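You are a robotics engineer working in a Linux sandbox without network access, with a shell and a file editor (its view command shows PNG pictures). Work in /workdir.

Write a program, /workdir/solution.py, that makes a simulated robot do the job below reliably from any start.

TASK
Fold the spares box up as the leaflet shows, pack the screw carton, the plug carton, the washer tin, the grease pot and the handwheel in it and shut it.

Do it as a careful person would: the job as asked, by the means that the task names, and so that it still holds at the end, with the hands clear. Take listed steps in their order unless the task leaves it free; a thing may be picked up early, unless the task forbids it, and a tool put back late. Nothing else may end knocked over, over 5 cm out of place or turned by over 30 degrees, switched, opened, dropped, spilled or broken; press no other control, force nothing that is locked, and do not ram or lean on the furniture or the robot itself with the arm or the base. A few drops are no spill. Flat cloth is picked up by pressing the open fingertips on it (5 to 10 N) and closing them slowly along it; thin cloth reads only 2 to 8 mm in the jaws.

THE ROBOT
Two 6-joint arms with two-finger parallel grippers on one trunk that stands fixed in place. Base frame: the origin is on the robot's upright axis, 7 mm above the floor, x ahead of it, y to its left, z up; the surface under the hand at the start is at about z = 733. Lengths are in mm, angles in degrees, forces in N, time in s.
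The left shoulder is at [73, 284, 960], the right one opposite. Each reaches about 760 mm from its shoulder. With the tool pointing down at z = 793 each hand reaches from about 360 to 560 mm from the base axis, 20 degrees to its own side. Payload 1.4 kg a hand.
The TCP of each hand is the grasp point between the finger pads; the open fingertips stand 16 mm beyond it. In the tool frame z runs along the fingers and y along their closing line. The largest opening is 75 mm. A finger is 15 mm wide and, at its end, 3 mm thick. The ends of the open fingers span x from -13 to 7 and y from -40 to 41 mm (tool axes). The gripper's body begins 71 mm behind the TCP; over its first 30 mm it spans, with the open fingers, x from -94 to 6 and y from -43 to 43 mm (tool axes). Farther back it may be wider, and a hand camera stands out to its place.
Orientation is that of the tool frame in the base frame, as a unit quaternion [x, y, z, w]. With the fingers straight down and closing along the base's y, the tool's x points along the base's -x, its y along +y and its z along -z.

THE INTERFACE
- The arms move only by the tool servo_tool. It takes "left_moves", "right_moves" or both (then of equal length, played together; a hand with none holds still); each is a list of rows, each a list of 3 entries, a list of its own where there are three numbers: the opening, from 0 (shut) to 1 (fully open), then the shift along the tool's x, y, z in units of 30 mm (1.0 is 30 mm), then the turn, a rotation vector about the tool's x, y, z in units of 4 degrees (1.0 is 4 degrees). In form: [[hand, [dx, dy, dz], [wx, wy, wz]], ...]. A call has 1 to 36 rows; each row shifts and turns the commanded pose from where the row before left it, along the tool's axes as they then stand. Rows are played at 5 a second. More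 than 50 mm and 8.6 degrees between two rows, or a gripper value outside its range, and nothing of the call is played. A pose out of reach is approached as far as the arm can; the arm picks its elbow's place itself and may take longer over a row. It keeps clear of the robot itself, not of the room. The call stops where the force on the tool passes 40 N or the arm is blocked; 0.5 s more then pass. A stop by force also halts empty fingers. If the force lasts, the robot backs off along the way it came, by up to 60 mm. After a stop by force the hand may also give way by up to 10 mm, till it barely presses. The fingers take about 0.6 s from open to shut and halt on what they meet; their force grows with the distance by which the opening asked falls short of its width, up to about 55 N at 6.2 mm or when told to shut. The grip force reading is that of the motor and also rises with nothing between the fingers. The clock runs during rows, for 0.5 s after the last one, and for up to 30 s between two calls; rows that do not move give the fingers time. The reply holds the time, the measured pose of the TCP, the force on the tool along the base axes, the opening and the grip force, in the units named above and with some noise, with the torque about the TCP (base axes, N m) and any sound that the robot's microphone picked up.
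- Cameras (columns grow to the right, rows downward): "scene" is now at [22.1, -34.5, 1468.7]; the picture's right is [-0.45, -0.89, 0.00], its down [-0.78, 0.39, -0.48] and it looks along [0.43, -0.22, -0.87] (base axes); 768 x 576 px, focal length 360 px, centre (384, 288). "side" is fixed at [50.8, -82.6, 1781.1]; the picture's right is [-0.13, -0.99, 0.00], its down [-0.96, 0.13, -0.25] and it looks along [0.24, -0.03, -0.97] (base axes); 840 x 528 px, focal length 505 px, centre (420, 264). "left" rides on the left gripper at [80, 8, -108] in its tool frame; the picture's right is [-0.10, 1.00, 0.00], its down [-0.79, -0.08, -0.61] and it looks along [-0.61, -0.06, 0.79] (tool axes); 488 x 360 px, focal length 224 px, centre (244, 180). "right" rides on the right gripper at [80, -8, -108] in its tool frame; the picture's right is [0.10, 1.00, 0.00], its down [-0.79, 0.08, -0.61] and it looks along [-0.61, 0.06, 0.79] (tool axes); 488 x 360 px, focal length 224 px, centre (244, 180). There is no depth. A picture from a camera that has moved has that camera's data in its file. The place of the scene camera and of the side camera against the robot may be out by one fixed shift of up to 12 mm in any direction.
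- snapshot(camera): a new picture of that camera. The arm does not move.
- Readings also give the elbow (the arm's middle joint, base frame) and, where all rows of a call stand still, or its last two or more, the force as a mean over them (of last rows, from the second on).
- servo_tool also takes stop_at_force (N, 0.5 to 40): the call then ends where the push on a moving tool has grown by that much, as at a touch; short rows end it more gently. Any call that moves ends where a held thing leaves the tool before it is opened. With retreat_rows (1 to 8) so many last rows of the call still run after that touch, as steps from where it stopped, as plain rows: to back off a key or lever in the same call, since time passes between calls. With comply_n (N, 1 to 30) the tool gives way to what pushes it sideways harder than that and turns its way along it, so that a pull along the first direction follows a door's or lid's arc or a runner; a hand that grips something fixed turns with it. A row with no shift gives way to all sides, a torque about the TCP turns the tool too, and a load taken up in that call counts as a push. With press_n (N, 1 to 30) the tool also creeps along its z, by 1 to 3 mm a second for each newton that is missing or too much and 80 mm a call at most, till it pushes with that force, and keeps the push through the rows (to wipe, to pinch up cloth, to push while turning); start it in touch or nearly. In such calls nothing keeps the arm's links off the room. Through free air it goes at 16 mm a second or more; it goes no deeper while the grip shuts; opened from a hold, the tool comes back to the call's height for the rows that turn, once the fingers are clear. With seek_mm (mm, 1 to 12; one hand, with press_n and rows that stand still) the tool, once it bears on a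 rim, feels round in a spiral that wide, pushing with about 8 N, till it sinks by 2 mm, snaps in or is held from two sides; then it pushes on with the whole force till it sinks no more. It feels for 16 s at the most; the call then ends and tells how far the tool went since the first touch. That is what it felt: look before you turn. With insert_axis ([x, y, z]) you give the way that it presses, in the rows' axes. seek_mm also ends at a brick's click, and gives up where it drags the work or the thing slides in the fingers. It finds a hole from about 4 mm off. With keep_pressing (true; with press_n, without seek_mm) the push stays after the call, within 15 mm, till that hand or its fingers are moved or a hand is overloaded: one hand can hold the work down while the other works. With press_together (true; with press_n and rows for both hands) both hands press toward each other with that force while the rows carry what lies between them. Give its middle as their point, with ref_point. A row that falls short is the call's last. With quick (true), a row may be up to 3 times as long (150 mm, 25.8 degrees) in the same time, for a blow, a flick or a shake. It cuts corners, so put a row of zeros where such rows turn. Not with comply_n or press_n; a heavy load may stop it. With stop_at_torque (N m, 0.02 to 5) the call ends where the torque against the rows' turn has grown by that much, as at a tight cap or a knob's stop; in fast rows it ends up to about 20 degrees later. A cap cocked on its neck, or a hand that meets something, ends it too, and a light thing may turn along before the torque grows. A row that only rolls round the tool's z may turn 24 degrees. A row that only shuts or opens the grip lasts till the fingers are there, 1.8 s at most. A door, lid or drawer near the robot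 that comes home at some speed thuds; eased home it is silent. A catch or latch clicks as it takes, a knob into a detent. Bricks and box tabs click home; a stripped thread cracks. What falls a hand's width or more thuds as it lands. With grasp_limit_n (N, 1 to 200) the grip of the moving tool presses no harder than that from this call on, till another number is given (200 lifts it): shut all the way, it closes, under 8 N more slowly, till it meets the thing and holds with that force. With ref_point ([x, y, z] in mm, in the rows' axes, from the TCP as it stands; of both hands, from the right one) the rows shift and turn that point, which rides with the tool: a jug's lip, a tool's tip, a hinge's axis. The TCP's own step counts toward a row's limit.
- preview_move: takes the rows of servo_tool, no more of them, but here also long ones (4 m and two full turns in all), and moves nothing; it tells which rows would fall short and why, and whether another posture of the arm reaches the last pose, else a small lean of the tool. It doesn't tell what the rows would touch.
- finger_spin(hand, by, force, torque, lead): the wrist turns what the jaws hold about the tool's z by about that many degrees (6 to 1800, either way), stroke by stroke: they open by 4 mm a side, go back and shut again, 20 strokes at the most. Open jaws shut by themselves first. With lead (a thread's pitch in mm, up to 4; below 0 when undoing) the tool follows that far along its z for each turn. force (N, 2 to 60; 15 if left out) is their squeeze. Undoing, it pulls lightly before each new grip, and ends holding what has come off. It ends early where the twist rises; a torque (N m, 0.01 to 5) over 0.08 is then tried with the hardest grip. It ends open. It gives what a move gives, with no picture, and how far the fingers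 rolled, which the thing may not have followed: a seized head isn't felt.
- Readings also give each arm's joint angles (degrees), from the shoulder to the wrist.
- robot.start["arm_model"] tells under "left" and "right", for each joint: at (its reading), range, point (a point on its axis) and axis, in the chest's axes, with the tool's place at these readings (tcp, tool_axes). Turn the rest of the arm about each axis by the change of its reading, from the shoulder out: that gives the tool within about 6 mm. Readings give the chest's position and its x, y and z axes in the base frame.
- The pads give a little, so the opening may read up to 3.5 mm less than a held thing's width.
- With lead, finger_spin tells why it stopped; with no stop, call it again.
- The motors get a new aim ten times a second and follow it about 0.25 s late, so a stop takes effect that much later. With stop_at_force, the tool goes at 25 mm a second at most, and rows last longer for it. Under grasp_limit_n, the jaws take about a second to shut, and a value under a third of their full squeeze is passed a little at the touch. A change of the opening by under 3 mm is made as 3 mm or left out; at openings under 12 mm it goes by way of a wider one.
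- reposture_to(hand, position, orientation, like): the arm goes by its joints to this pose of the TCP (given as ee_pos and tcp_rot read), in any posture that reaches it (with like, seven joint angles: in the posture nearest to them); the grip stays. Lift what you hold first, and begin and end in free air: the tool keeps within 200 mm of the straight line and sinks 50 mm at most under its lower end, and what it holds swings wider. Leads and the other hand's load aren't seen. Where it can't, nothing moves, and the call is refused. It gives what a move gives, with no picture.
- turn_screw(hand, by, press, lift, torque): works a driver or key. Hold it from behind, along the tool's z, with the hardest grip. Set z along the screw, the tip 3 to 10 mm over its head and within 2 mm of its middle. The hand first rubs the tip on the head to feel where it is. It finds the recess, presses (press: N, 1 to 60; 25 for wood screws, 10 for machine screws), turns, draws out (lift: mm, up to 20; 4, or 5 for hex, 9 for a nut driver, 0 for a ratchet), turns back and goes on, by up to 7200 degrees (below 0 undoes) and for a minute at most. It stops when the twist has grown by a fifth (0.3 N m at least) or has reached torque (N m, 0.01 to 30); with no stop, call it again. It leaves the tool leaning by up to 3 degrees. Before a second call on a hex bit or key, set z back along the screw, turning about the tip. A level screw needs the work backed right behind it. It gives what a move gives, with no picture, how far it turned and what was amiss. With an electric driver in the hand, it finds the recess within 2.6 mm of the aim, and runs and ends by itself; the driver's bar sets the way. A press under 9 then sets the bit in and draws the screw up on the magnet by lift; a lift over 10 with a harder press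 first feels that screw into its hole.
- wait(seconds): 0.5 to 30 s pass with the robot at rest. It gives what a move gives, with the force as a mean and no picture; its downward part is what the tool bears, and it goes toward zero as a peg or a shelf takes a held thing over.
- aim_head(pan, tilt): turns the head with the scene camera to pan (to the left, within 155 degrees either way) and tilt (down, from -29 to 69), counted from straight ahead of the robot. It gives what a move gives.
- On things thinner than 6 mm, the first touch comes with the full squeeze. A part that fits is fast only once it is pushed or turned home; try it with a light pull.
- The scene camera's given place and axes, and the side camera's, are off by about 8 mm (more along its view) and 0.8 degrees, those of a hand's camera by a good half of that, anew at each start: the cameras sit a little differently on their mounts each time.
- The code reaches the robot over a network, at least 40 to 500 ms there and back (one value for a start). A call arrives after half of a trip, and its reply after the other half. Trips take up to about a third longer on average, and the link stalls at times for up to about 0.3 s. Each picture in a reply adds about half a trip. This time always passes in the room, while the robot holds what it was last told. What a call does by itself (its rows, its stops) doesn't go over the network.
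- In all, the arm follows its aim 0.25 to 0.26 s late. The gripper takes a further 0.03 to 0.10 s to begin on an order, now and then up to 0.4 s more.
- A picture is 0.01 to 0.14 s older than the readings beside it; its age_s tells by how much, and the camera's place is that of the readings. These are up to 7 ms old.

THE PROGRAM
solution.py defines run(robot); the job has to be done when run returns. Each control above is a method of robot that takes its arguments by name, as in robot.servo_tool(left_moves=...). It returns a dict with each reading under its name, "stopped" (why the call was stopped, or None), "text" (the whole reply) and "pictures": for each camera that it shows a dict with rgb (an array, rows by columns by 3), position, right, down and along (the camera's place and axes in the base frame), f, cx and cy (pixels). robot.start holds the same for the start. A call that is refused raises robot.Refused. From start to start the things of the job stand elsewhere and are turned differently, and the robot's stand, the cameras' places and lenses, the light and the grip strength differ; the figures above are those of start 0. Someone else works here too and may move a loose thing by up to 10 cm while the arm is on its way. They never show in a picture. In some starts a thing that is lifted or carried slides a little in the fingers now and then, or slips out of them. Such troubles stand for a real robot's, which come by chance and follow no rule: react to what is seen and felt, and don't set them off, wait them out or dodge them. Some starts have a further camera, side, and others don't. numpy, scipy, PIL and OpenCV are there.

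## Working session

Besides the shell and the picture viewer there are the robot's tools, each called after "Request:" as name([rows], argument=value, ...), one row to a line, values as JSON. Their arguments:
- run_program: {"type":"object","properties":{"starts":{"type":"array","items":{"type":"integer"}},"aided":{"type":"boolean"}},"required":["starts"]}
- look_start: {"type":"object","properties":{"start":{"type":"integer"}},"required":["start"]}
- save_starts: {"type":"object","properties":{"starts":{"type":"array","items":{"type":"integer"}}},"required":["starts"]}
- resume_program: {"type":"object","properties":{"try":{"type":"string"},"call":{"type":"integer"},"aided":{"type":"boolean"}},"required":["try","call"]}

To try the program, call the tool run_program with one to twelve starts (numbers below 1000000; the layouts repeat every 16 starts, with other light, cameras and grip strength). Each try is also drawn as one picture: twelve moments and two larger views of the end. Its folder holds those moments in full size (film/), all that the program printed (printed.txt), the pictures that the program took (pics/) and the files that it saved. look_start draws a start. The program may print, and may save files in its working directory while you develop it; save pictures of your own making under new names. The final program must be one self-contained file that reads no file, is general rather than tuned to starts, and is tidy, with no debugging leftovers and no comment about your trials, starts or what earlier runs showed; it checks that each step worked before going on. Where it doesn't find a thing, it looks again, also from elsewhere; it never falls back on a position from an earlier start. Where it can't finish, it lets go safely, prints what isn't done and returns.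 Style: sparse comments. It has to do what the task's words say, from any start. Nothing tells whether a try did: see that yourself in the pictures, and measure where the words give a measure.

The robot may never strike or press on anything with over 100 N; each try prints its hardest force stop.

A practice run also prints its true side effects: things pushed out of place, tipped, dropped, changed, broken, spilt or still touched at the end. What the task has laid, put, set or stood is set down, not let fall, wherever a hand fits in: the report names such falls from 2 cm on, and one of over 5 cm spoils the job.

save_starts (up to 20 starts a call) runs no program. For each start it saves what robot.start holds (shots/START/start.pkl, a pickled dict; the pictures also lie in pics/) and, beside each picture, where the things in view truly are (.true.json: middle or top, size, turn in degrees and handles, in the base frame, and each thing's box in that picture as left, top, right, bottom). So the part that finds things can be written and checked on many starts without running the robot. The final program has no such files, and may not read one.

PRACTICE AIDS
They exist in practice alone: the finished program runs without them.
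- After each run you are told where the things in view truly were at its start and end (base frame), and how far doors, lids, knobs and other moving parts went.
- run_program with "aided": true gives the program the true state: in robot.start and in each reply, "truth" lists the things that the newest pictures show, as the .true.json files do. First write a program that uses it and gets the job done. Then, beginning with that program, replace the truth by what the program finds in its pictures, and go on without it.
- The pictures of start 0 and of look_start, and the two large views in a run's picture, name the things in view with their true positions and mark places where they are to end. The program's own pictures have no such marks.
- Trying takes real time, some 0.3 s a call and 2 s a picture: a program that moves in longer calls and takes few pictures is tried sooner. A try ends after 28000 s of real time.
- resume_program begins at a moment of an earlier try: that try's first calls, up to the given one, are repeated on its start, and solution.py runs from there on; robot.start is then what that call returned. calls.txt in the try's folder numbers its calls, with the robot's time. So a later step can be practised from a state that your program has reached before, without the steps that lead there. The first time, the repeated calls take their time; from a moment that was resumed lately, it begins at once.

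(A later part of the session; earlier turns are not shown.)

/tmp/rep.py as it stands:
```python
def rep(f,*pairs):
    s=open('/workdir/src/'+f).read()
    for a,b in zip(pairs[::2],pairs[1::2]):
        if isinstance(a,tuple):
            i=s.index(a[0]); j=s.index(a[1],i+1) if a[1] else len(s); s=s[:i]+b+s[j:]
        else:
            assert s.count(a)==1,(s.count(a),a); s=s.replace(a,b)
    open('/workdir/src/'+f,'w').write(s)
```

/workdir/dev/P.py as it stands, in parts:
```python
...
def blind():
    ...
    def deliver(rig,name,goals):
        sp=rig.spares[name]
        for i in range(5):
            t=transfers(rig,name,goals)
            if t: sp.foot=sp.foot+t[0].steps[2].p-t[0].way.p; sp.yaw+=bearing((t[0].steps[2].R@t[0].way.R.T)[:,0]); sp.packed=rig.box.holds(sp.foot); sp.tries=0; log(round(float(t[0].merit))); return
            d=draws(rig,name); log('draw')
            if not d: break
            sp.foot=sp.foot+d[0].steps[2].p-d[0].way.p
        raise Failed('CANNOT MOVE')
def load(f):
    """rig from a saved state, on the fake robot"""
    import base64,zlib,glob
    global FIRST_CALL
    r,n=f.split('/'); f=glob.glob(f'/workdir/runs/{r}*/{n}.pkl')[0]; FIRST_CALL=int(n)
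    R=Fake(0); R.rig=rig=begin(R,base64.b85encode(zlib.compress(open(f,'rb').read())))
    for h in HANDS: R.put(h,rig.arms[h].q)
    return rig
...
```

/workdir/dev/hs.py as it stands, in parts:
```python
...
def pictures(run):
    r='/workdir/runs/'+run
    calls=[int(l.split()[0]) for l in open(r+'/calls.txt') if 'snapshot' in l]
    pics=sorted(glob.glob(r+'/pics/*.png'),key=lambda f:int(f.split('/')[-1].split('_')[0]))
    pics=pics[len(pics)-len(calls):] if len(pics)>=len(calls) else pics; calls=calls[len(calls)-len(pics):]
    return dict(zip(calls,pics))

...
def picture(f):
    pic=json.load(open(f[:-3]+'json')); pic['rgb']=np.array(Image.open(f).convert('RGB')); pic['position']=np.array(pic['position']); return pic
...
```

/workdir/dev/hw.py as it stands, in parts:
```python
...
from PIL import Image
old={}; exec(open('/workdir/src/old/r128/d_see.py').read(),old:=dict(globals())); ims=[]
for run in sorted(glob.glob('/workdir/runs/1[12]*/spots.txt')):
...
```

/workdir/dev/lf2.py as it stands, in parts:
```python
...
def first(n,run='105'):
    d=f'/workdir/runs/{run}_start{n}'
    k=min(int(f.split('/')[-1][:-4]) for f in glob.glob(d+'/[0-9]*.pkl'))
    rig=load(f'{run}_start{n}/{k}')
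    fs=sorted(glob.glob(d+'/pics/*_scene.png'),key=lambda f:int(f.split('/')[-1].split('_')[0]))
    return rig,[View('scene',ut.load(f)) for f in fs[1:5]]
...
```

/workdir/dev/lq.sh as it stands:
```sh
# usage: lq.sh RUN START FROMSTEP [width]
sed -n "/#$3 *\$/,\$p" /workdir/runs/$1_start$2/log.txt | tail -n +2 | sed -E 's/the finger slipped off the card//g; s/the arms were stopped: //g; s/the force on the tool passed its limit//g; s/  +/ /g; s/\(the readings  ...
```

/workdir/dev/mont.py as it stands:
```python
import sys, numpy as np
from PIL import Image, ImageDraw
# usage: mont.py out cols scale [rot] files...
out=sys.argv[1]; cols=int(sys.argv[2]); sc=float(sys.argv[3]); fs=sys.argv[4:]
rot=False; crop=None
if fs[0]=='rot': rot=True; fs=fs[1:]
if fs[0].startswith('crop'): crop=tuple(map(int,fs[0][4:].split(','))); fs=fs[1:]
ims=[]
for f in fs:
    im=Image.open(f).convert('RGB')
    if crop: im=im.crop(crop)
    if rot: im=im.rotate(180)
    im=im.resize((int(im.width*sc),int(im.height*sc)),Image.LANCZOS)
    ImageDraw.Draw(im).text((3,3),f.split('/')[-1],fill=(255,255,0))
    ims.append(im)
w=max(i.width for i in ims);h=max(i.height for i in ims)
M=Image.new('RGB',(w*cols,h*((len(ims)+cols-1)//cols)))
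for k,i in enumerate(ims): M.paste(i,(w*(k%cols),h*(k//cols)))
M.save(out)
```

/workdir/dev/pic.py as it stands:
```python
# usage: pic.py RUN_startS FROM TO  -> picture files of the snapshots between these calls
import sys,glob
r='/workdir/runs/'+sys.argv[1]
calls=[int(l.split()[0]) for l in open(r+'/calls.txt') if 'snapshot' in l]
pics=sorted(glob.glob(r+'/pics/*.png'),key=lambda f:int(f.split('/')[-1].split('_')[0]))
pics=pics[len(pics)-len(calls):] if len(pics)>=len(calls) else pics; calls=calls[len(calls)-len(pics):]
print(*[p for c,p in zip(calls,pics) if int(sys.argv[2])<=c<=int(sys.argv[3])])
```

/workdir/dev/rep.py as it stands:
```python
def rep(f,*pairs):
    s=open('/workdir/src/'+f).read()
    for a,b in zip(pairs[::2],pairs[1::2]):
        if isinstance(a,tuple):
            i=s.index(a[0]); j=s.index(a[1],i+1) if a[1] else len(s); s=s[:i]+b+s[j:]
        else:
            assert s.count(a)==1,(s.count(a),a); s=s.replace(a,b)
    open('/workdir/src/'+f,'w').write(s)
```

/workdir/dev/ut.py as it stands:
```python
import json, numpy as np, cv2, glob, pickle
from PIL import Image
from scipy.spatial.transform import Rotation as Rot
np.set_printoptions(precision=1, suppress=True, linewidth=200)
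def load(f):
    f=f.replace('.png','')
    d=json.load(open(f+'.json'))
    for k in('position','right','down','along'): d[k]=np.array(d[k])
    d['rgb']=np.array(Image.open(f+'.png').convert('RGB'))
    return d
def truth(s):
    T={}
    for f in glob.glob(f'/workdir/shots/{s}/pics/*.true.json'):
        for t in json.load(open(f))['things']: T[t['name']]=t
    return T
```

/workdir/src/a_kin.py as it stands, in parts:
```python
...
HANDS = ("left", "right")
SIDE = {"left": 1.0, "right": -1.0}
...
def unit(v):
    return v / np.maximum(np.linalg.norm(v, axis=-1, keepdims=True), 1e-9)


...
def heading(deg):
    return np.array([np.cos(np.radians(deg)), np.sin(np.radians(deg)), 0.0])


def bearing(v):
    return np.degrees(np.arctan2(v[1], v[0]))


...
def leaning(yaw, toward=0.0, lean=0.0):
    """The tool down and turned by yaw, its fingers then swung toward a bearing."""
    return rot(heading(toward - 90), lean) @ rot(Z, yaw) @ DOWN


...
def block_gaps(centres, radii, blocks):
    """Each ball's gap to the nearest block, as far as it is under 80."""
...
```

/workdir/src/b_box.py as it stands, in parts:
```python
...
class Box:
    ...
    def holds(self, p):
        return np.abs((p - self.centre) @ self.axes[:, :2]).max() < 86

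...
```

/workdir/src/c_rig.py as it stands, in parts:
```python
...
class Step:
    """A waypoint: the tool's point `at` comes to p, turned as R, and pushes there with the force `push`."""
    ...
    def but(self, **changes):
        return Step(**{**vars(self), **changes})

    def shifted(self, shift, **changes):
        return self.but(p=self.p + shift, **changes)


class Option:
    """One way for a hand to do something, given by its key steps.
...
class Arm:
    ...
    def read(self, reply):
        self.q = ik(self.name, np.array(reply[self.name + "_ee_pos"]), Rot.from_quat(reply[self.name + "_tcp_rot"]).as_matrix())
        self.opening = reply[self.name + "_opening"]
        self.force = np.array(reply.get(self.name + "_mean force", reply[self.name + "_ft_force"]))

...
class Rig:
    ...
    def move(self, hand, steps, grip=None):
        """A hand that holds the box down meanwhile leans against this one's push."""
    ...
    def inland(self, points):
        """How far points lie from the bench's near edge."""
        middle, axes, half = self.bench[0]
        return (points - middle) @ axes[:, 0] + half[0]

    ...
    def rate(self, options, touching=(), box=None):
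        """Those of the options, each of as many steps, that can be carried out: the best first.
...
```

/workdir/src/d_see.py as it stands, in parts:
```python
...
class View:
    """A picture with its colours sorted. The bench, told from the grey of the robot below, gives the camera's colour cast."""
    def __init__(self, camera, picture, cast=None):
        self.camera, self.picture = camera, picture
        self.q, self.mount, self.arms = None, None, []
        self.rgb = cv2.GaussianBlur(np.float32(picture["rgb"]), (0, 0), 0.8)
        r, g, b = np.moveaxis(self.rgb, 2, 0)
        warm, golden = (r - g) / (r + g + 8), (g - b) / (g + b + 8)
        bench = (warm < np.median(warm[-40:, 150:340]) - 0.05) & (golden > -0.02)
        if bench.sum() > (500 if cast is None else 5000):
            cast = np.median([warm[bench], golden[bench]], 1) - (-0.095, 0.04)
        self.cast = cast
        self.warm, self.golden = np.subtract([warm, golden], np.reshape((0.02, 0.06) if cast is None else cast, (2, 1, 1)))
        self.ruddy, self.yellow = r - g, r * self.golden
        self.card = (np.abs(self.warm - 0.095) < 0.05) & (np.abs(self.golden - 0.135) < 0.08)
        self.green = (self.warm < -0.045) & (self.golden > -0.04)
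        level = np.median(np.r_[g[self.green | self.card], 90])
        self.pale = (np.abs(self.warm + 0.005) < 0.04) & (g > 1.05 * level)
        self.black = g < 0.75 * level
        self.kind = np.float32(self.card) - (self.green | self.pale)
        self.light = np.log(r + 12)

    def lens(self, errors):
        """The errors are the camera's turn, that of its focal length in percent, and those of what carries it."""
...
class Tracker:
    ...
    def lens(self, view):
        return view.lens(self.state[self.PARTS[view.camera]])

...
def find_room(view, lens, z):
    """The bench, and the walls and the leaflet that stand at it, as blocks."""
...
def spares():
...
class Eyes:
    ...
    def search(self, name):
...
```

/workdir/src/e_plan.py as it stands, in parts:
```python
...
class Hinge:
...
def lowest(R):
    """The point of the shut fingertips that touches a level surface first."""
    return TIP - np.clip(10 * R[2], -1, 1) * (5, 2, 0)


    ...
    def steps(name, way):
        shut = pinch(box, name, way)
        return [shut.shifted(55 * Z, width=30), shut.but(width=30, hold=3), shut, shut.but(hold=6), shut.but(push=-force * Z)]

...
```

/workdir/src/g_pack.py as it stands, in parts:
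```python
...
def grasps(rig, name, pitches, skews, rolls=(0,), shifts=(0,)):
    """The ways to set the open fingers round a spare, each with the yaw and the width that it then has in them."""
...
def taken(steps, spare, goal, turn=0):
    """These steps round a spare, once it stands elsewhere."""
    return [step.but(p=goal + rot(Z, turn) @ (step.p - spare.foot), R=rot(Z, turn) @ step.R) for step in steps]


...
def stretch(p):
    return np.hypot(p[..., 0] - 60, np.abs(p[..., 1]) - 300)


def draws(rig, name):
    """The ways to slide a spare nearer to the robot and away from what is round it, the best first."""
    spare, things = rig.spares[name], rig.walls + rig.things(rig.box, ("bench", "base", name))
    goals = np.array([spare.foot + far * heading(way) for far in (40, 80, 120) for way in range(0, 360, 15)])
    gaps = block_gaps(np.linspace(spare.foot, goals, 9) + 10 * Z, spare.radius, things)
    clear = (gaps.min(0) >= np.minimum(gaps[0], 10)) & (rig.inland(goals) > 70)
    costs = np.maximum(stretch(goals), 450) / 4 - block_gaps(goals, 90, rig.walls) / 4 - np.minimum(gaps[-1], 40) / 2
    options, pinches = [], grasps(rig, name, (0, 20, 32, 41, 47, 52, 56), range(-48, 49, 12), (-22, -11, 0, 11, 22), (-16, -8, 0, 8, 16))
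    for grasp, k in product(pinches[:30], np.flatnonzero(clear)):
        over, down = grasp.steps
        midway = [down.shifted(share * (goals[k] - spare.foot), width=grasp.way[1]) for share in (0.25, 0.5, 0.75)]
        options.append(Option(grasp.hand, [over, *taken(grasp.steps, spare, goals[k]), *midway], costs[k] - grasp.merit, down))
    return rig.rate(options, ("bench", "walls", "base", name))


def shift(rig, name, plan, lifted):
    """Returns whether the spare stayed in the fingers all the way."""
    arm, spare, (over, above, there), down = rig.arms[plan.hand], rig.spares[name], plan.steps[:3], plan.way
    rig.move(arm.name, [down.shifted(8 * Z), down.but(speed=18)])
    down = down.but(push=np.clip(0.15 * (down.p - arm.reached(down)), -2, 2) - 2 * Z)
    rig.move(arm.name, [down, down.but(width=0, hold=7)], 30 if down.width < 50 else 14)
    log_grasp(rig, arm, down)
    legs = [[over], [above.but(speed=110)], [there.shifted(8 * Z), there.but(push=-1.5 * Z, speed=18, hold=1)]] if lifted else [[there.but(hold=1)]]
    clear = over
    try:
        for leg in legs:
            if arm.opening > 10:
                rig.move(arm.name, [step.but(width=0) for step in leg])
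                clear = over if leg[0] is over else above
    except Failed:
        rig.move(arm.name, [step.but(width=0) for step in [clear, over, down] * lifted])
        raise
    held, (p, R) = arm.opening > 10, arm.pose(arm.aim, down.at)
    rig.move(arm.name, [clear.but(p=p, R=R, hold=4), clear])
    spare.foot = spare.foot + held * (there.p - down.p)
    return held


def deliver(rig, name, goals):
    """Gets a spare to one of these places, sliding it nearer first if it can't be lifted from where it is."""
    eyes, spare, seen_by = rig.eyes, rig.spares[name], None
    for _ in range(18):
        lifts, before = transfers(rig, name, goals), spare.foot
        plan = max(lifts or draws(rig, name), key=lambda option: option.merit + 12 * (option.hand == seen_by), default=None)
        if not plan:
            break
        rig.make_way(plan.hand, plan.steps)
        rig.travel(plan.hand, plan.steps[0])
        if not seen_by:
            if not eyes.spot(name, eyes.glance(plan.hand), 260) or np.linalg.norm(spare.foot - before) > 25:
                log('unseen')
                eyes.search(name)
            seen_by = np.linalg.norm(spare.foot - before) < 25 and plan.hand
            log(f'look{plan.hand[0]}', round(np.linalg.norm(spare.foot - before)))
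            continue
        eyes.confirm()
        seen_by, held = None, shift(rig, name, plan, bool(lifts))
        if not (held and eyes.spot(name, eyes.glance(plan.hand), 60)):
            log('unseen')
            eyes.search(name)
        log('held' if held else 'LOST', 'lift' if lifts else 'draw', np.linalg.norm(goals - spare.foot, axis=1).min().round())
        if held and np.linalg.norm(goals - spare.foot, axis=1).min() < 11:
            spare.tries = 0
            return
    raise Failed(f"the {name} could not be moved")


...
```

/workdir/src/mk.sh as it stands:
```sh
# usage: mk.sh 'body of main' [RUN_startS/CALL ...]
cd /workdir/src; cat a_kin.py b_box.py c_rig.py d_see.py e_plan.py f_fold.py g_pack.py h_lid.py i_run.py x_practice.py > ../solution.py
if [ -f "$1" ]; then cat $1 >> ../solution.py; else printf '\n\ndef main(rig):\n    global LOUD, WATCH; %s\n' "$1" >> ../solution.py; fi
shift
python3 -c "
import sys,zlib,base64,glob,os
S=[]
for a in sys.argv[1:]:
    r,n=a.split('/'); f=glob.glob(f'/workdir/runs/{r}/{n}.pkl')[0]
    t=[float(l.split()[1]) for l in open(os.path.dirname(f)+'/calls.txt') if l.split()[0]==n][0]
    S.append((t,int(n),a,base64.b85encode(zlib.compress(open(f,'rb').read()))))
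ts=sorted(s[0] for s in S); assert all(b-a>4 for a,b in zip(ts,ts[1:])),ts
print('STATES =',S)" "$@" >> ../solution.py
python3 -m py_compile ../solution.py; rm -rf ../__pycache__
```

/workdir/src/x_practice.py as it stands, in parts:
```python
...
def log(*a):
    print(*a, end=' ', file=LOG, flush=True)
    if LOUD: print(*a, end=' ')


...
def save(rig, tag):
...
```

```bash
cd /workdir/dev; python3 - <<E
from P import *
from hs import *
P=pictures('145_start36'); fs=[f for n,f in P.items() if n<=52 and 'scene' in f]; print(fs)
ims=[]
for f in (fs[0],fs[-1]):
    v=View('scene',picture(f)); im=v.picture['rgb'].copy(); im[v.green&(v.rgb[...,1]>35)]=(0,255,0); ims.append(im)
    b,w=find_room(v,v.lens(np.zeros(7)),742); print(b[0][2]*2,v.cast)
Image.fromarray(np.hstack(ims)).save('/workdir/v/a.png')
E
```

```text
['/workdir/runs/145_start36/pics/003_scene.png', '/workdir/runs/145_start36/pics/008_scene.png', '/workdir/runs/145_start36/pics/010_scene.png', '/workdir/runs/145_start36/pics/067_scene.png']
[ 917.4 1474.7   40. ] [0.  0.1]
[ 934.1 1473.6   40. ] [0.  0.1]
```

View /workdir/v/a.png

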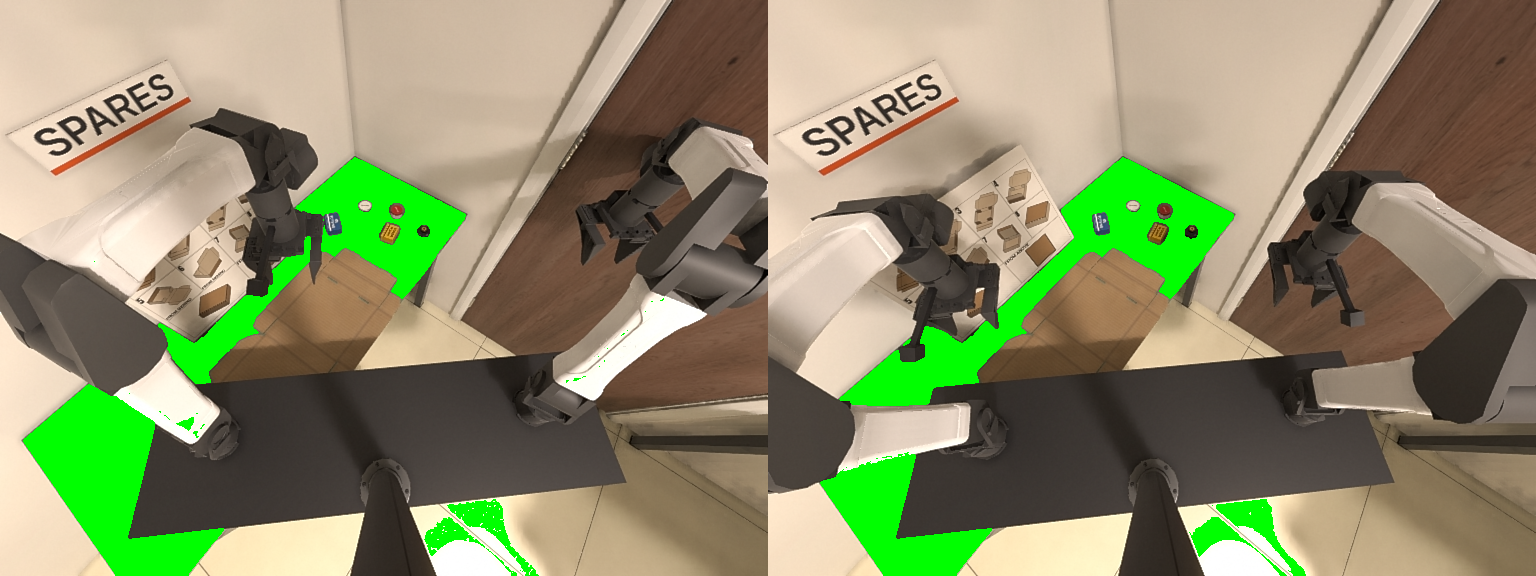

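```bash
cd /workdir/dev; python3 - <<E
from rep import rep
rep('d_see.py',
"& (golden > -0.02)\n","& (golden > -0.02) & (g < 220)\n",
"(self.warm < -0.045) & (self.golden > -0.04)","(self.warm < -0.045) & (self.golden > -0.04) & (g < 220)")
E
python3 - <<E
from P import *
from hs import *
for r in sorted(glob.glob('/workdir/runs/14[45]_start*')):
    fs=sorted(glob.glob(r+'/pics/0??_scene.png'))
    v=View('scene',picture(fs[2])); b,w=find_room(v,v.lens(np.zeros(7)),742); g=v.rgb[...,1][v.green]
    hi=[np.percentile(View('left',picture(f)).rgb[...,1][View('left',picture(f)).green],99).round() for f in sorted(glob.glob(r+'/pics/0??_[lr]*.png'))[2:14:3]]
    print(r[-2:],(b[0][2]*2).round()[:2],np.percentile(g,(50,99.5)).round(),max(hi),end=' | ')
E
echo; sh lq.sh 145 37 7 1200; sh lq.sh 145 46 7 900; sh lq.sh 145 41 10 900; grep ' sc ' ../runs/145_start37/spots.txt | head -20
```

```text
17 [ 472. 1434.] [ 87. 120.] 133.0 | 18 [ 474. 1444.] [ 85. 129.] 128.0 | 19 [ 471. 1320.] [ 91. 119.] 114.0 | 20 [ 466. 1429.] [78. 91.] 115.0 | 22 [ 482. 1466.] [ 82. 117.] 115.0 | 23 [ 480. 1318.] [ 86. 101.] 126.0 | 24 [ 476. 1457.] [108. 141.] 176.0 | 25 [ 488. 1387.] [ 78. 114.] 128.0 | 26 [ 482. 1467.] [ 85. 104.] 138.0 | 28 [ 483. 1454.] [ 80. 107.] 138.0 | 29 [ 478. 1443.] [ 78. 102.] 136.0 | 30 [ 475. 1383.] [ 79. 106.] 107.0 | 32 [ 486. 1468.] [ 93. 133.] 125.0 | 33 [ 485. 1455.] [ 79. 111.] 109.0 | 36 [ 487. 1474.] [115. 170.] 136.0 | 37 [ 487. 1459.] [ 81. 103.] 114.0 | 39 [ 485. 1423.] [102. 137.] 152.0 | 40 [ 490. 1486.] [106. 133.] 161.0 | 41 [ 478. 1385.] [ 87. 120.] 149.0 | 42 [ 465. 1360.] [ 85. 107.] 151.0 | 43 [ 472. 1440.] [ 75. 102.] 121.0 | 45 [ 478. 1355.] [ 82. 107.] 162.0 | 46 [ 485. 1470.] [ 85. 117.] 115.0 | 47 [ 481. 1469.] [ 73. 103.] 114.0 | 
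<p@545> | washer tin place -150->-31 360,80,53 slid l 2 2 plan-28 r lookr 1 held lift 2.0 | handwheel plan-28 r lookr 4 unseen LOST lift 204.0 lookr 0 held lift 2.0 | grease pot plan-28 r lookr 3 held lift 4.0 | plug carton plan-28 r lookr 5 held lift 4.0 | screw carton plan-28 r lookl 6 unseen LOST draw 398.0 FAILED the screw carton could not be moved | screw carton plan-28 r FAILED the screw carton could not be moved | screw carton plan-28 r FAILED the screw carton could not be moved | screw carton plan-28 r FAILED the screw carton could not be moved | screw carton plan-28 r FAILED the screw carton could not be moved | screw carton plan-28 r FAILED the screw carton could not be moved | screw carton plan-28 r FAILED the screw carton could not be moved | screw carton plan-28 r FAILED the screw carton could not be moved | screw carton plan-28 r FAILED the screw carton could not be moved | screw carton plan-28 r FAILED the screw carton could not be moved <err@681> ERR Failed('these could not be packed: screw carton') ['job:2240', 'pack_all:1976'] 

<p@588> | grease pot place -72->-30 380,0,25 slid l 2 2 plan-28 r lookr 1 held lift 4.0 | screw carton plan-28 r lookr 3 held draw 206.0 lookr 1 held lift 2.0 | washer tin plan-28 r lookr 5 held lift 4.0 | plug carton plan-28 r FAILED the plug carton could not be moved | handwheel plan-28 r lookr 4 held draw 325.0 lookr 9 held lift 1.0 | plug carton plan-28 r FAILED the plug carton could not be moved | plug carton plan-28 r FAILED the plug carton could not be moved | plug carton plan-28 r FAILED the plug carton could not be moved | plug carton plan-28 r FAILED the plug carton could not be moved | plug carton plan-28 r FAILED the plug carton could not be moved | plug carton plan-28 r FAILED the plug carton could not be moved | plug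 carton plan-28 r FAILED the plug carton could not be moved | plug carton plan-28 r FAILED the plug carton could not be moved | plug carton plan-28 r FAILED the

<llw@1052> place -150->-31 580,0,83 slid r 7 7 plan-36 r (20, 1, 9) 50,243 peak55,2N peak168,-3N g 87/89/88 peak169,-4N g 94/93/93 g 94/92/92 => [-3 -1] -1 llw94/92 lbe69/87 rbe78/88 #11 
<l@1135> plan-13 l (-40, 1, 20) 25,118 g 13/15/15 => [-2 -1] 0 l13/15 lf70/65 lbe69/87 rbe78/88 #12 
<bw@1161> place -136->-28 500,-120,134 slid l 12 12 plan-22 r (40, 1, 30) 0,10 g 6/2/2,24/29/29,61/26/26 g 6/4/4,24/27/27,61/62/62 => [-2 1] 0 wt80/84 bw6/4 l24/27 lbe74/87 rbe79/88 #13 
<bw@1199> place -150->-14 480,0,134 slid l 3 3 plan-11 l (-30, 1, 20) -0,139 lag [-7 -7 10] lag [ 1 -4 10] lag [ 5 -3 10] lag [ 1 -1 7] [1260 LEAFLET 3] g 11/70/70,76/31/31,64/74/74 UNSURE 85 [9.5] g 11/10/10,76/77/77,64/63/61 => [-2 0] 0 wt80/84 bw11/10 l76/77 lbe104/87 rbe104/88 
<bw@1268> place -inf->-13 520,0,137 slid l 7 7 plan-11 l (-30, 1, 20) 0,139 lag [-7 -1 1] lag [-6 -4 7] lag [-4 -2 2] lag [-1 -0 4] GLOST [11, 11, 11, 0, 0, 0, 0, 0] [73, 73, 68, 22, 20, 15, 16] g 11/63/62,76/39/39,64/42/42 UNSURE 82 [10] g 11/12/11,76/75/76,64/60/60 => [-1 -1] 0 wt80/84 bw11/11 l76/76 lf64/60 lbe103/85 rbe103/85 
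<bw@1337> place -inf->-18 480,-40,145 place -inf->-18 480,-40,145 place -inf->-19 480,-40,145 place -inf->-19 480,-40,145 FAILED the hands cannot get at the box g 11/11/11,76/77/76,64/67/68 g 11/13/12,76/74/74,64/66/67 => [-2 -1] 0 bw11/12 l76/74 lbe103/85 rbe103/85 
<bw@1355> place -inf->-19 480,-40,145 place -inf->-19 480,-40,145 place -inf->-19 480,-40,145 place -inf->-19 480,-40,145 FAILED the hands cannot get at the box g 11/10/10,76/77/76,64/66/66 g 11/10/11,76/76/76,64/65/65 => [-1 -1] 0 wt80/84 bw11/11 l76/76 lbe103/85 rbe103/85 
<bw@1373> place -inf->-19 480,-40,145 place -inf->-19 480,-40,145 place -inf->-19 480,-40,145 place -inf->-19 480,-40,145 FAILED the hands cannot get at the box g 11/11/11,76/77/76,64/67/67 g 11/11/11,76/76/76,64/65/65 => [-1 -1] 0 bw11/11 l76/76 lbe103/85 rbe103/85 
<bw@1391> place -inf->-19 480,-40,145 place -inf->-19 480,-40,145 place -inf->-19 480,-40,145 place -inf->-19 480,-40,145 FAILED the hands cannot get at the box g 11/11/10,76/77/76,64/66/66 g 11/10/10,76/77/77,64/63/62 => [-0 -0] 0 bw11/10 l76/77 lbe103/85 rbe103/85 
<bw@1409> place -inf->-19 480,-40,145 place -inf->-19 480,-40,145 place -inf->-19 480,-40,145 place -inf->-19 480,-40,145 FAILED the hands cannot get at the box g 11/10/10,76/77/77,64/66/66 g 11/11/11,76/76/76,64/66/66 => [-1 -1] 0 bw11/11 l76/76 lbe103/85 rbe103/85 <err@1427> ERR Failed('the lid could not be folded: the hands cannot get at the box') ['job:2240', 'fold:1798'] 

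9 sc scene 0.0 4.0 995 48 690.0 -38.0
50 sc scene -2.0 3.0 988 48 690.0 -38.0
126 sc scene 1.0 2.0 989 48 690.0 -38.0
260 sc scene -2.0 2.0 987 48 690.0 -38.0
312 sc scene -2.0 3.0 987 48 690.0 -38.0
416 sc scene -1.0 3.0 989 48 690.0 -38.0
471 sc scene -2.0 3.0 988 48 690.0 -38.0
547 sc scene -3.0 6.0 987 48 690.0 -38.0
632 sc left -3.0 10.0 281 35 690.0 -38.0
641 sc scene -3.0 5.0 1036 45 763.0 12.0
645 sc scene -3.0 5.0 1036 45 763.0 12.0
649 sc scene -3.0 5.0 1036 45 763.0 12.0
653 sc scene -3.0 5.0 1035 45 763.0 12.0
657 sc scene -3.0 5.0 1035 45 763.0 12.0
661 sc scene -4.0 5.0 1034 45 763.0 12.0
665 sc scene -4.0 5.0 1034 45 763.0 12.0
669 sc scene -4.0 5.0 1034 45 763.0 12.0
673 sc scene -4.0 5.0 1034 45 763.0 12.0
677 sc scene -4.0 5.0 1034 45 763.0 12.0
681 sc scene -4.0 5.0 1034 45 763.0 12.0
```

```bash
cd /workdir/dev; grep -c "g < 220" ../src/d_see.py; F=$(python3 pic.py 145_start37 630 642); echo $F; python3 mont.py /workdir/v/a.png 2 0.8 $F; sed -n 630,642p ../runs/145_start37/calls.txt | tr '\n' ';'
```

```text
2
/workdir/runs/145_start37/pics/673_left.png /workdir/runs/145_start37/pics/676_scene.png /workdir/runs/145_start37/pics/682_scene.png
630 1239.4 s servo_tool;631 1240.5 s wait;632 1240.5 s snapshot;633 1242.4 s servo_tool;634 1243.4 s wait;635 1243.5 s snapshot;636 1247.3 s servo_tool;637 1253.9 s servo_tool;638 1258.3 s servo_tool;639 1262.2 s servo_tool;640 1263.3 s wait;641 1263.3 s snapshot;642 1265.1 s wait;
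```

View /workdir/v/a.png

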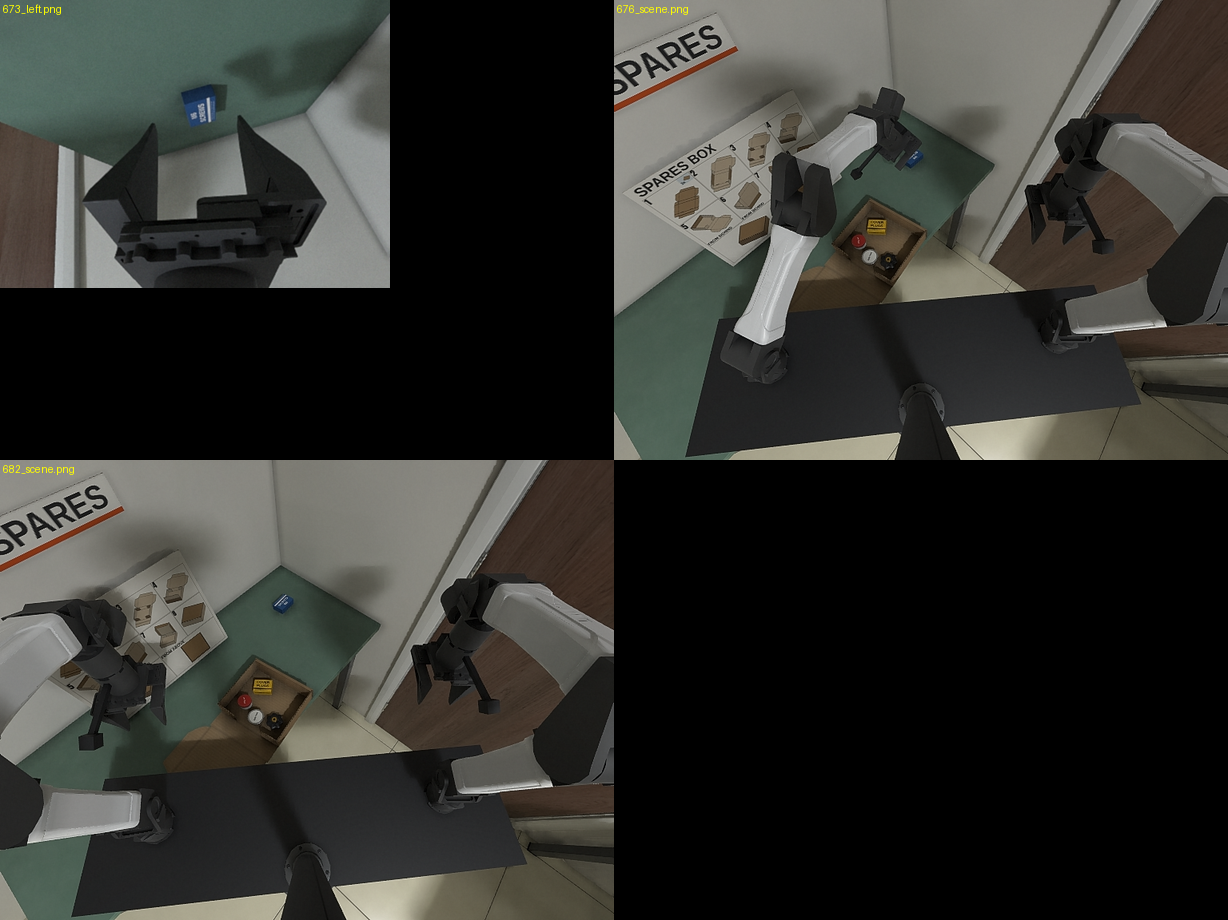

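```bash
cd /workdir/dev; sed -n 1,163p ../src/a_kin.py
```

```text
"""Folds the spares box, packs the five spares in it and shuts it. Lengths in mm, angles in degrees."""
import re
from contextlib import contextmanager, suppress
from copy import copy, deepcopy
from functools import cache, partial
from itertools import product

import cv2
import numpy as np
from scipy.ndimage import map_coordinates
from scipy.optimize import least_squares
from scipy.sparse.csgraph import dijkstra
from scipy.spatial.transform import Rotation as Rot


class Failed(Exception):
    """A step could not be done."""


# ---------------------------------------------------------------- kinematics

HANDS = ("left", "right")
SIDE = {"left": 1.0, "right": -1.0}
OTHER = {"left": "right", "right": "left"}
X, Y, Z = np.eye(3)
DOWN = np.diag([-1.0, 1.0, -1.0])
TIP = 16.0 * Z
OPEN = 75.0
Q_LOW = np.array([-148.0, -88, 30, -88, 2, -118])
Q_HIGH = np.array([173.0, 118, 175, 88, 178, 118])


def unit(v):
    return v / np.maximum(np.linalg.norm(v, axis=-1, keepdims=True), 1e-9)


def rot(axis, deg):
    x, y, z = axis
    K, angle = np.array([[0, -z, y], [z, 0, -x], [-y, x, 0]]), np.radians(deg)[..., None, None]
    return np.eye(3) + np.sin(angle) * K + (1 - np.cos(angle)) * (K @ K)


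def turned(vector):
    return Rot.from_rotvec(vector, degrees=True).as_matrix()


def heading(deg):
    return np.array([np.cos(np.radians(deg)), np.sin(np.radians(deg)), 0.0])


def bearing(v):
    return np.degrees(np.arctan2(v[1], v[0]))


def wrap(deg, period=360.0):
    return (deg + period / 2) % period - period / 2


def leaning(yaw, toward=0.0, lean=0.0):
    """The tool down and turned by yaw, its fingers then swung toward a bearing."""
    return rot(heading(toward - 90), lean) @ rot(Z, yaw) @ DOWN


def ik(hand, p, R):
    """Joint angles for poses of the TCP; the elbow's is out of range where the arm is too short."""
    s = SIDE[hand]
    w = p - 166.2 * R[..., 2] - 44.0 * R[..., 0] - (60.0, 300.0 * s, 960.0)
    pan = np.arctan2(w[..., 1], w[..., 0])
    L = rot(Z, -np.degrees(pan)) @ R
    swing = np.arcsin(np.clip(L[..., 1, 2], -1, 1))
    dip = np.pi / 2 - np.arctan2(L[..., 0, 2], -L[..., 2, 2])
    roll = np.arctan2(L[..., 1, 0], L[..., 1, 1])
    r = np.hypot(w[..., 0], w[..., 1]) - 20.0 - 74.0 * np.cos(dip)
    h = w[..., 2] + 74.0 * np.sin(dip)
    upper, fore, kink = 264.0, np.hypot(245.0, 60.0), np.arctan2(60.0, 245.0)
    stretch = (r * r + h * h - upper ** 2 - fore ** 2) / (2 * upper * fore)
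    bend = np.arccos(np.clip(stretch, -1, 1))
    q2 = np.arctan2(r, h) - np.arctan2(fore * np.sin(bend), upper + fore * np.cos(bend))
    q3 = bend + kink - np.maximum(stretch - 1, 0)
    return np.degrees(np.stack([-s * pan, q2, q3, dip - q2 - q3 + np.pi / 2, np.pi / 2 + s * swing, -s * roll], -1))


def frames(hand, q):
    """Points on the six joint axes, the axes, and the pose of the TCP."""
    s = SIDE[hand]
    R = rot(Z, -s * q[..., 0])
    points = [0 * R[..., 0] + (60.0, 300.0 * s, 960.0)]
    axes = [-s * R[..., 2]] + [R[..., 1]] * 3
    for link, turn in (((20.0, 0, 0), q[..., 1]), ((0, 0, 264.0), q[..., 2] - 90), ((245.0, 0, 60.0), q[..., 3])):
        points.append(points[-1] + R @ link)
        R = R @ rot(Y, turn)
    points += [points[-1] + 74.0 * R[..., 0]] * 2
    axes.append(s * R[..., 2])
    R = R @ rot(Z, s * (q[..., 4] - 90))
    axes.append(-s * R[..., 0])
    R = R @ rot(X, -s * q[..., 5]) @ np.array([[0, 0, 1.0], [0, 1, 0], [-1, 0, 0]])
    return np.stack(points, -2), np.stack(axes, -2), points[-1] + R @ (44.0, 0, 166.2), R


def sag(hand, q):
    """How far the links' weight bends the arm beyond its readings."""
    points, axes, p, R = frames(hand, q)
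    centres = np.concatenate([(points[..., 1:4, :] + points[..., 2:5, :]) / 2, (p + R @ (-44, 0, -120))[..., None, :]], -2)
    levers = np.cross(centres[..., None, :, :] - points[..., None, :], axes[..., None, :])[..., 2]
    borne = np.arange(6)[:, None] < (2, 3, 4, 6)
    return (levers * borne) @ (1.4, 1.0, 0.45, 1.0) * np.array([0, 1, 1, 8, 8, 8]) / 1000


# Balls (x, y, z, radius) in the tool frame that cover a finger, and the gripper with its camera.
FINGER_BALLS = np.array([(1, 1.5, 11, 5), (0, 3, 0, 6), (-11, 3, 0, 6), (-2, 5, -16, 8), (-20, 5, -16, 8),
                         (-4, 8, -34, 10), (-30, 8, -34, 10), (-2, 14, -54, 12), (-34, 14, -62, 13),
                         (-59, 9, -51, 14), (-85, 15, -62, 12)], float)
BODY_BALLS = np.array([(x, y, -83, 14 if y else 19) for x in (-10, -44, -79) for y in (-30, 0, 30)]
                      + [(-44, 0, -115, 32), (-43, 0, -160, 34), (10, 8, -116, 12), (46, 8, -118, 16), (85, 8, -121, 18)], float)
PADS = 14


def arm_balls(hand, q, width, shift=0 * Z):
    """Centres and radii of the balls that cover an arm in each posture; the first PADS are the fingers' ends."""
    points, axes, p, R = frames(hand, q)
    fingers = np.repeat(FINGER_BALLS, 2, 0)
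    sign = np.resize([1.0, -1.0], len(fingers))
    fingers[:, 1] *= sign
    tool = np.vstack([fingers, BODY_BALLS * (1, SIDE[hand], 1, 1)])
    spread = np.r_[sign, np.zeros(len(BODY_BALLS))] * np.reshape(width, (-1, 1)) / 2
    centres = [p[:, None] + (tool[:, :3] + shift + spread[..., None] * Y) @ R.transpose(0, 2, 1)]
    links = [(points[:, 4] + SIDE[hand] * axes[:, 4] * d, 37) for d in (22, 70)]
    links += [(points[:, 3], 46), ((points[:, 3] + points[:, 4]) / 2 + SIDE[hand] * axes[:, 4] * 55, 30)]
    fore = points[:, 2] - points[:, 3]
    links += [(points[:, 3] + fore * t + np.cross(axes[:, 1], fore) * min(0.4 * t, 0.15), 36 + 10 * t) for t in np.linspace(0.15, 1, 7)]
    links += [(points[:, 2] + (points[:, 1] - points[:, 2]) * t, 42) for t in (0.15, 0.3, 0.45, 0.6)]
    centres += [c[:, None] for c, _ in links]
    return np.concatenate(centres, 1), np.r_[tool[:, 3], [r for _, r in links]]


def block(origin, axes, low, high):
    low, high = np.minimum(low, high), np.maximum(low, high)
    return origin + axes @ (low + high) / 2, axes, (high - low) / 2


def block_gaps(centres, radii, blocks):
    """Each ball's gap to the nearest block, as far as it is under 80."""
    radii = np.broadcast_to(radii, centres.shape[:-1])
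    gaps, heights = np.full(radii.shape, 80.0), centres[..., 2] - radii
    for middle, axes, half in blocks:
        near = heights - gaps < middle[2] + np.abs(axes[2]) @ half
        d = np.abs((centres[near] - middle) @ axes) - half
        out = np.maximum(d, 0)
        deep = np.maximum(np.maximum(d[:, 0], d[:, 1]), d[:, 2])
        gaps[near] = np.minimum(gaps[near], np.sqrt(np.einsum("ni,ni->n", out, out)) + np.minimum(deep, 0) - radii[near])
    return gaps


def ball_gaps(a, b, radii):
    """The gap between two arms for each pair of their postures."""
    u, v = a.reshape(-1, 3), b.reshape(-1, 3)
    d = np.sqrt(np.maximum((u * u).sum(1)[:, None] + (v * v).sum(1) - 2 * u @ v.T, 0))
    return ((d.reshape(len(a), len(radii), len(b), len(radii)) - radii).min(3) - radii[:, None]).min(1)


TRUNK = [block(0 * Z, np.eye(3), low, high) for low, high in (
    ((-65, -410, 792), (164, 410, 856)), ((-70, -45, 0), (45, 45, 1500)),
    ((-20, 225, 850), (125, 375, 1050)), ((-20, -225, 850), (125, -375, 1050)))]
```

```bash
cd /workdir/dev; ls ../runs/145_start46/*.pkl | grep -v /g | tail -3; python3 - <<E
from P import *
import glob
for st,name in (('145_start37/681','screw carton'),('145_start46/'+re.search(r'err@(\d+)',open('/workdir/runs/145_start46/log.txt').read())[1],'plug carton')):
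    rig=load(st); sp=rig.spares[name]; print(st,sp.foot,sp.yaw,stretch(sp.foot),block_gaps(sp.foot[None],0,rig.walls[:1]),block_gaps(sp.foot[None],0,rig.walls[2:]))
    g=grasps(rig, name, (0, 20, 32, 41, 47, 52, 56), range(-48, 49, 12), (-22, -11, 0, 11, 22), (-16, -8, 0, 8, 16)); print('pinches',len(g),[(o.hand,round(o.merit)) for o in g[:5]],'draws',len(draws(rig,name)))
    for back in (0,10,20):
        opts=[]
        for hand in HANDS:
            way=unit((sp.foot-(60,300*SIDE[hand],0))*(1,1,0))
            for yaw,toward,lean in product(range(0,360,15),range(-40,41,10),range(0,86,5)):
                R=leaning(yaw,bearing(way)+toward,lean)
                opts.append(Option(hand,[Step(sp.foot+sp.size[2]*Z-back*way,R,0,lowest(R))],0,(yaw,toward,lean)))
        r=rig.rate(opts,('bench','walls',name)); print(back,len(r),[(o.hand[0],o.way,round(o.merit)) for o in r[:4]])
E
```

```text
../runs/145_start46/521.pkl
../runs/145_start46/588.pkl
../runs/145_start46/722.pkl
145_start37/681 [754.   17.  744.8] 138 749.483155247668 [80.] [80.]
pinches 0 [] draws 0
0 255 [('r', (120, 20, 65), -1), ('r', (300, -10, 65), -2), ('r', (120, 10, 65), -2), ('l', (240, -20, 60), -2)]
10 382 [('r', (120, 10, 60), -1), ('r', (285, -10, 60), -1), ('r', (105, 20, 65), -1), ('l', (255, -20, 60), -1)]
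20 524 [('l', (240, -10, 55), 0), ('l', (60, 10, 55), 0), ('r', (105, 20, 60), 0), ('l', (240, -20, 55), 0)]
145_start46/722 [659.   83.  745.9] 92 637.0949693726988 [80.] [78.4]
pinches 0 [] draws 0
0 390 [('l', (285, 40, 55), -1), ('r', (300, -10, 55), -1), ('l', (300, 40, 60), -1), ('l', (315, 40, 60), -1)]
10 451 [('r', (300, -10, 55), -1), ('r', (300, -20, 55), -1), ('l', (300, 40, 55), -1), ('r', (300, 0, 55), -1)]
20 514 [('r', (300, -10, 50), 0), ('r', (300, 0, 50), 0), ('r', (300, -20, 50), 0), ('r', (285, -20, 50), 0)]
```

```bash
cd /workdir/dev; python3 - <<'E'
from rep import rep
rep('g_pack.py',
("def draws(rig, name):","def shift("),
'''def pinches(rig, name):
    return grasps(rig, name, (0, 20, 32, 41, 47, 52, 56), range(-48, 49, 12), (-22, -11, 0, 11, 22), (-16, -8, 0, 8, 16))


def touches(rig, name):
    """The ways to set the shut fingertips on a spare that they can't get round."""
    spare, options = rig.spares[name], []
    for yaw, toward, lean in product(range(0, 360, 20), range(-72, 73, 12), range(15, 81, 5)):
        R = leaning(yaw, toward, lean)
        down = Step(spare.foot + spare.size[2] * Z, R, 0, lowest(R), speed=30)
        options += [Option(hand, [down.shifted(50 * Z), down], lean / 8, (spare.yaw, 0)) for hand in HANDS]
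    return rig.rate(options, ("bench", "walls", "base", name))


def draws(rig, name, holds):
    """The ways to slide a spare nearer to the robot and away from what is round it, the best first."""
    spare, things = rig.spares[name], rig.walls + rig.things(rig.box, ("bench", "base", name))
    goals = np.array([spare.foot + far * heading(way) for far in (40, 80, 120) for way in range(0, 360, 15)])
    gaps = block_gaps(np.linspace(spare.foot, goals, 9) + 10 * Z, spare.radius, things)
    clear = (gaps.min(0) >= np.minimum(gaps[0], 10)) & (rig.inland(goals) > 70)
    costs = np.maximum(stretch(goals), 450) / 4 - block_gaps(goals, 90, rig.walls) / 4 - np.minimum(gaps[-1], 40) / 2
    options = []
    for hold, k in product(holds(rig, name)[:30], np.flatnonzero(clear)):
        over, down = hold.steps
        midway = [down.shifted(share * (goals[k] - spare.foot), width=hold.way[1]) for share in (0.25, 0.5, 0.75)]
        options.append(Option(hold.hand, [over, *taken(hold.steps, spare, goals[k]), *midway], costs[k] - hold.merit, down))
    return rig.rate(options, ("bench", "walls", "base", name))


def paw(rig, name, plan):
    (_, above, there), down = plan.steps[:3], plan.way
    push = 2.5 * unit(there.p - down.p) - 5 * Z
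    rig.move(plan.hand, [down.shifted(8 * Z), down.but(push=-5 * Z, speed=18, hold=2), down.but(push=push), there.but(push=push, hold=1), there, above])
    rig.spares[name].foot = rig.spares[name].foot + there.p - down.p
    return True


def shift(''',
"lifts or draws(rig, name), key","lifts or draws(rig, name, pinches) or draws(rig, name, touches), key",
"None, shift(rig, name, plan, bool(lifts))","None, shift(rig, name, plan, bool(lifts)) if plan.way.width else paw(rig, name, plan)",
"'lift' if lifts else 'draw'","'lift' if lifts else 'draw' if plan.way.width else 'paw'")
E
cat rep.py; sed -i 's/d=draws(rig,name);/d=draws(rig,name,pinches) or draws(rig,name,touches);/' P.py; grep -n "def shift" -A2 ../src/g_pack.py; cd ../src; sh mk.sh 'LOUD=True; job(rig,7,8)' 145_start37/681 145_start46/722
```

```text
def rep(f,*pairs):
    s=open('/workdir/src/'+f).read()
    for a,b in zip(pairs[::2],pairs[1::2]):
        if isinstance(a,tuple):
            i=s.index(a[0]); j=s.index(a[1],i+1) if a[1] else len(s); s=s[:i]+b+s[j:]
        else:
            assert s.count(a)==1,(s.count(a),a); s=s.replace(a,b)
    open('/workdir/src/'+f,'w').write(s)
87:def shift(def shift(rig, name, plan, lifted):
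88-    """Returns whether the spare stayed in the fingers all the way."""
89-    arm, spare, (over, above, there), down = rig.arms[plan.hand], rig.spares[name], plan.steps[:3], plan.way  File "../solution.py", line 1890
    def shift(def shift(rig, name, plan, lifted):
              ^^^
SyntaxError: invalid syntax
```

```bash
cd /workdir/src; sed -i 's/def shift(def shift(/def shift(/' g_pack.py; sh mk.sh 'LOUD=True; job(rig,7,8)' 145_start37/681 145_start46/722
```

```text
(no output)
```

Request:
resume_program(try="145_start37", call=681, aided=true)

```text
start 37: the program ran to its end; ended at 1378 s after 39 calls; force stops 0; side effects: none; picture: runs/146_start37/film.png
truly, at the start (base frame, mm): spares box middle [350.0, 201.0, 743.0], turned 80.0 degrees; screw carton middle [690.0, -38.0, 753.0], turned 133.0 degrees; spares box inside top [348.0, 201.0, 745.0], turned 80.0 degrees; plug carton middle [627.0, -151.0, 753.0], turned -113.0 degrees; washer tin middle [636.0, 151.0, 752.0], turned 66.0 degrees; grease pot middle [564.0, -89.0, 754.0], turned 107.0 degrees; handwheel middle [475.0, -52.0, 754.0], turned 88.0 degrees; spares box left side middle [328.0, 77.0, 743.0], turned to 0.0 degrees (shut 90.0, open 0.0); spares box front wall middle [464.0, 181.0, 743.0], turned to -0.0 degrees (shut 90.0, open 0.0); spares box wall top middle [492.0, 176.0, 743.0], turned to -0.0 degrees (shut 90.0, open 0.0); spares box left front ear middle [443.0, 56.0, 743.0], turned to -0.0 degrees (shut 90.0, open 0.0); spares box back wall middle [236.0, 221.0, 743.0], turned to -0.0 degrees (shut 90.0, open 0.0); spares box inner wall middle [519.0, 171.0, 743.0], turned to -0.0 degrees (shut 90.0, open 0.0); spares box right side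 middle [372.0, 325.0, 743.0], turned to 0.0 degrees (shut 90.0, open 0.0); spares box left back ear middle [214.0, 97.0, 743.0], turned to 0.0 degrees (shut 90.0, open 0.0); spares box right front ear middle [488.0, 304.0, 743.0], turned to -0.0 degrees (shut 90.0, open 0.0)
truly, at the end (base frame, mm): spares box middle [366.0, 81.0, 743.0], turned 53.0 degrees; screw carton middle [366.0, 34.0, 756.0], turned 114.0 degrees; spares box inside top [365.0, 82.0, 745.0], turned 53.0 degrees; plug carton middle [420.0, 91.0, 756.0], turned -97.0 degrees; washer tin middle [321.0, 113.0, 755.0], turned 159.0 degrees; grease pot middle [373.0, 145.0, 757.0], turned -170.0 degrees; handwheel middle [309.0, 58.0, 757.0], turned 174.0 degrees; spares box right lid wing middle [253.0, 313.0, 743.0], turned to 0.3 degrees (shut 90.0, open 0.0); spares box lid middle [185.0, 219.0, 743.0], turned to -0.0 degrees (shut 90.0, open 0.0); spares box right back ear middle [340.0, 193.0, 767.0], turned to 88.3 degrees (shut 90.0, open 0.0); spares box back wall middle [274.0, 151.0, 743.0], turned to 0.0 degrees (shut 90.0, open 0.0); leaflet middle [524.0, 400.0, 889.0], turned -45.0 degrees; spares box right side middle [428.0, 161.0, 768.0], turned to 90.6 degrees (shut 90.0, open 0.0); spares box left back ear middle [251.0, 76.0, 767.0], turned to 89.6 degrees (shut 90.0, open 0.0); spares box left lid wing middle [113.0, 128.0, 743.0], turned to 0.1 degrees (shut 90.0, open 0.0); spares box left side middle [305.0, 0.0, 768.0], turned to 90.9 degrees (shut 90.0, open 0.0)
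truly, parts that move: spares box left side turns from 90 (shut) to 0 (open) degrees: 0 at the start, 0 to 158 on the way, 90.9 at the end; spares box front wall turns from 90 (shut) to 0 (open) degrees: -0 at the start, -2.6 to 90.5 on the way, 89.5 at the end; spares box wall top turns from 90 (shut) to 0 (open) degrees: -0 at the start, -0.2 to 98.6 on the way, 80.2 at the end; spares box left front ear turns from 90 (shut) to 0 (open) degrees: -0 at the start, -66.3 to 150.7 on the way, 89.6 at the end; spares box back wall turns from 90 (shut) to 0 (open) degrees: -0 at the start, -0.3 to 0.5 on the way, 0 at the end; spares box inner wall turns from 90 (shut) to 0 (open) degrees: -0 at the start, -0 to 108.1 on the way, 98.8 at the end; spares box right side turns from 90 (shut) to 0 (open) degrees: 0 at the start, 0 to 149.8 on the way, 90.6 at the end; spares box left back ear turns from 90 (shut) to 0 (open) degrees: 0 at the start, -64.7 to 160.8 on the way, 89.6 at the end
#7 
926s <p@681> | screw carton plan-28 l   lookl 11 held paw 284.0 lookl 13 held draw 228.0 lookl 14 held lift 1.0 
END <end@720>
```

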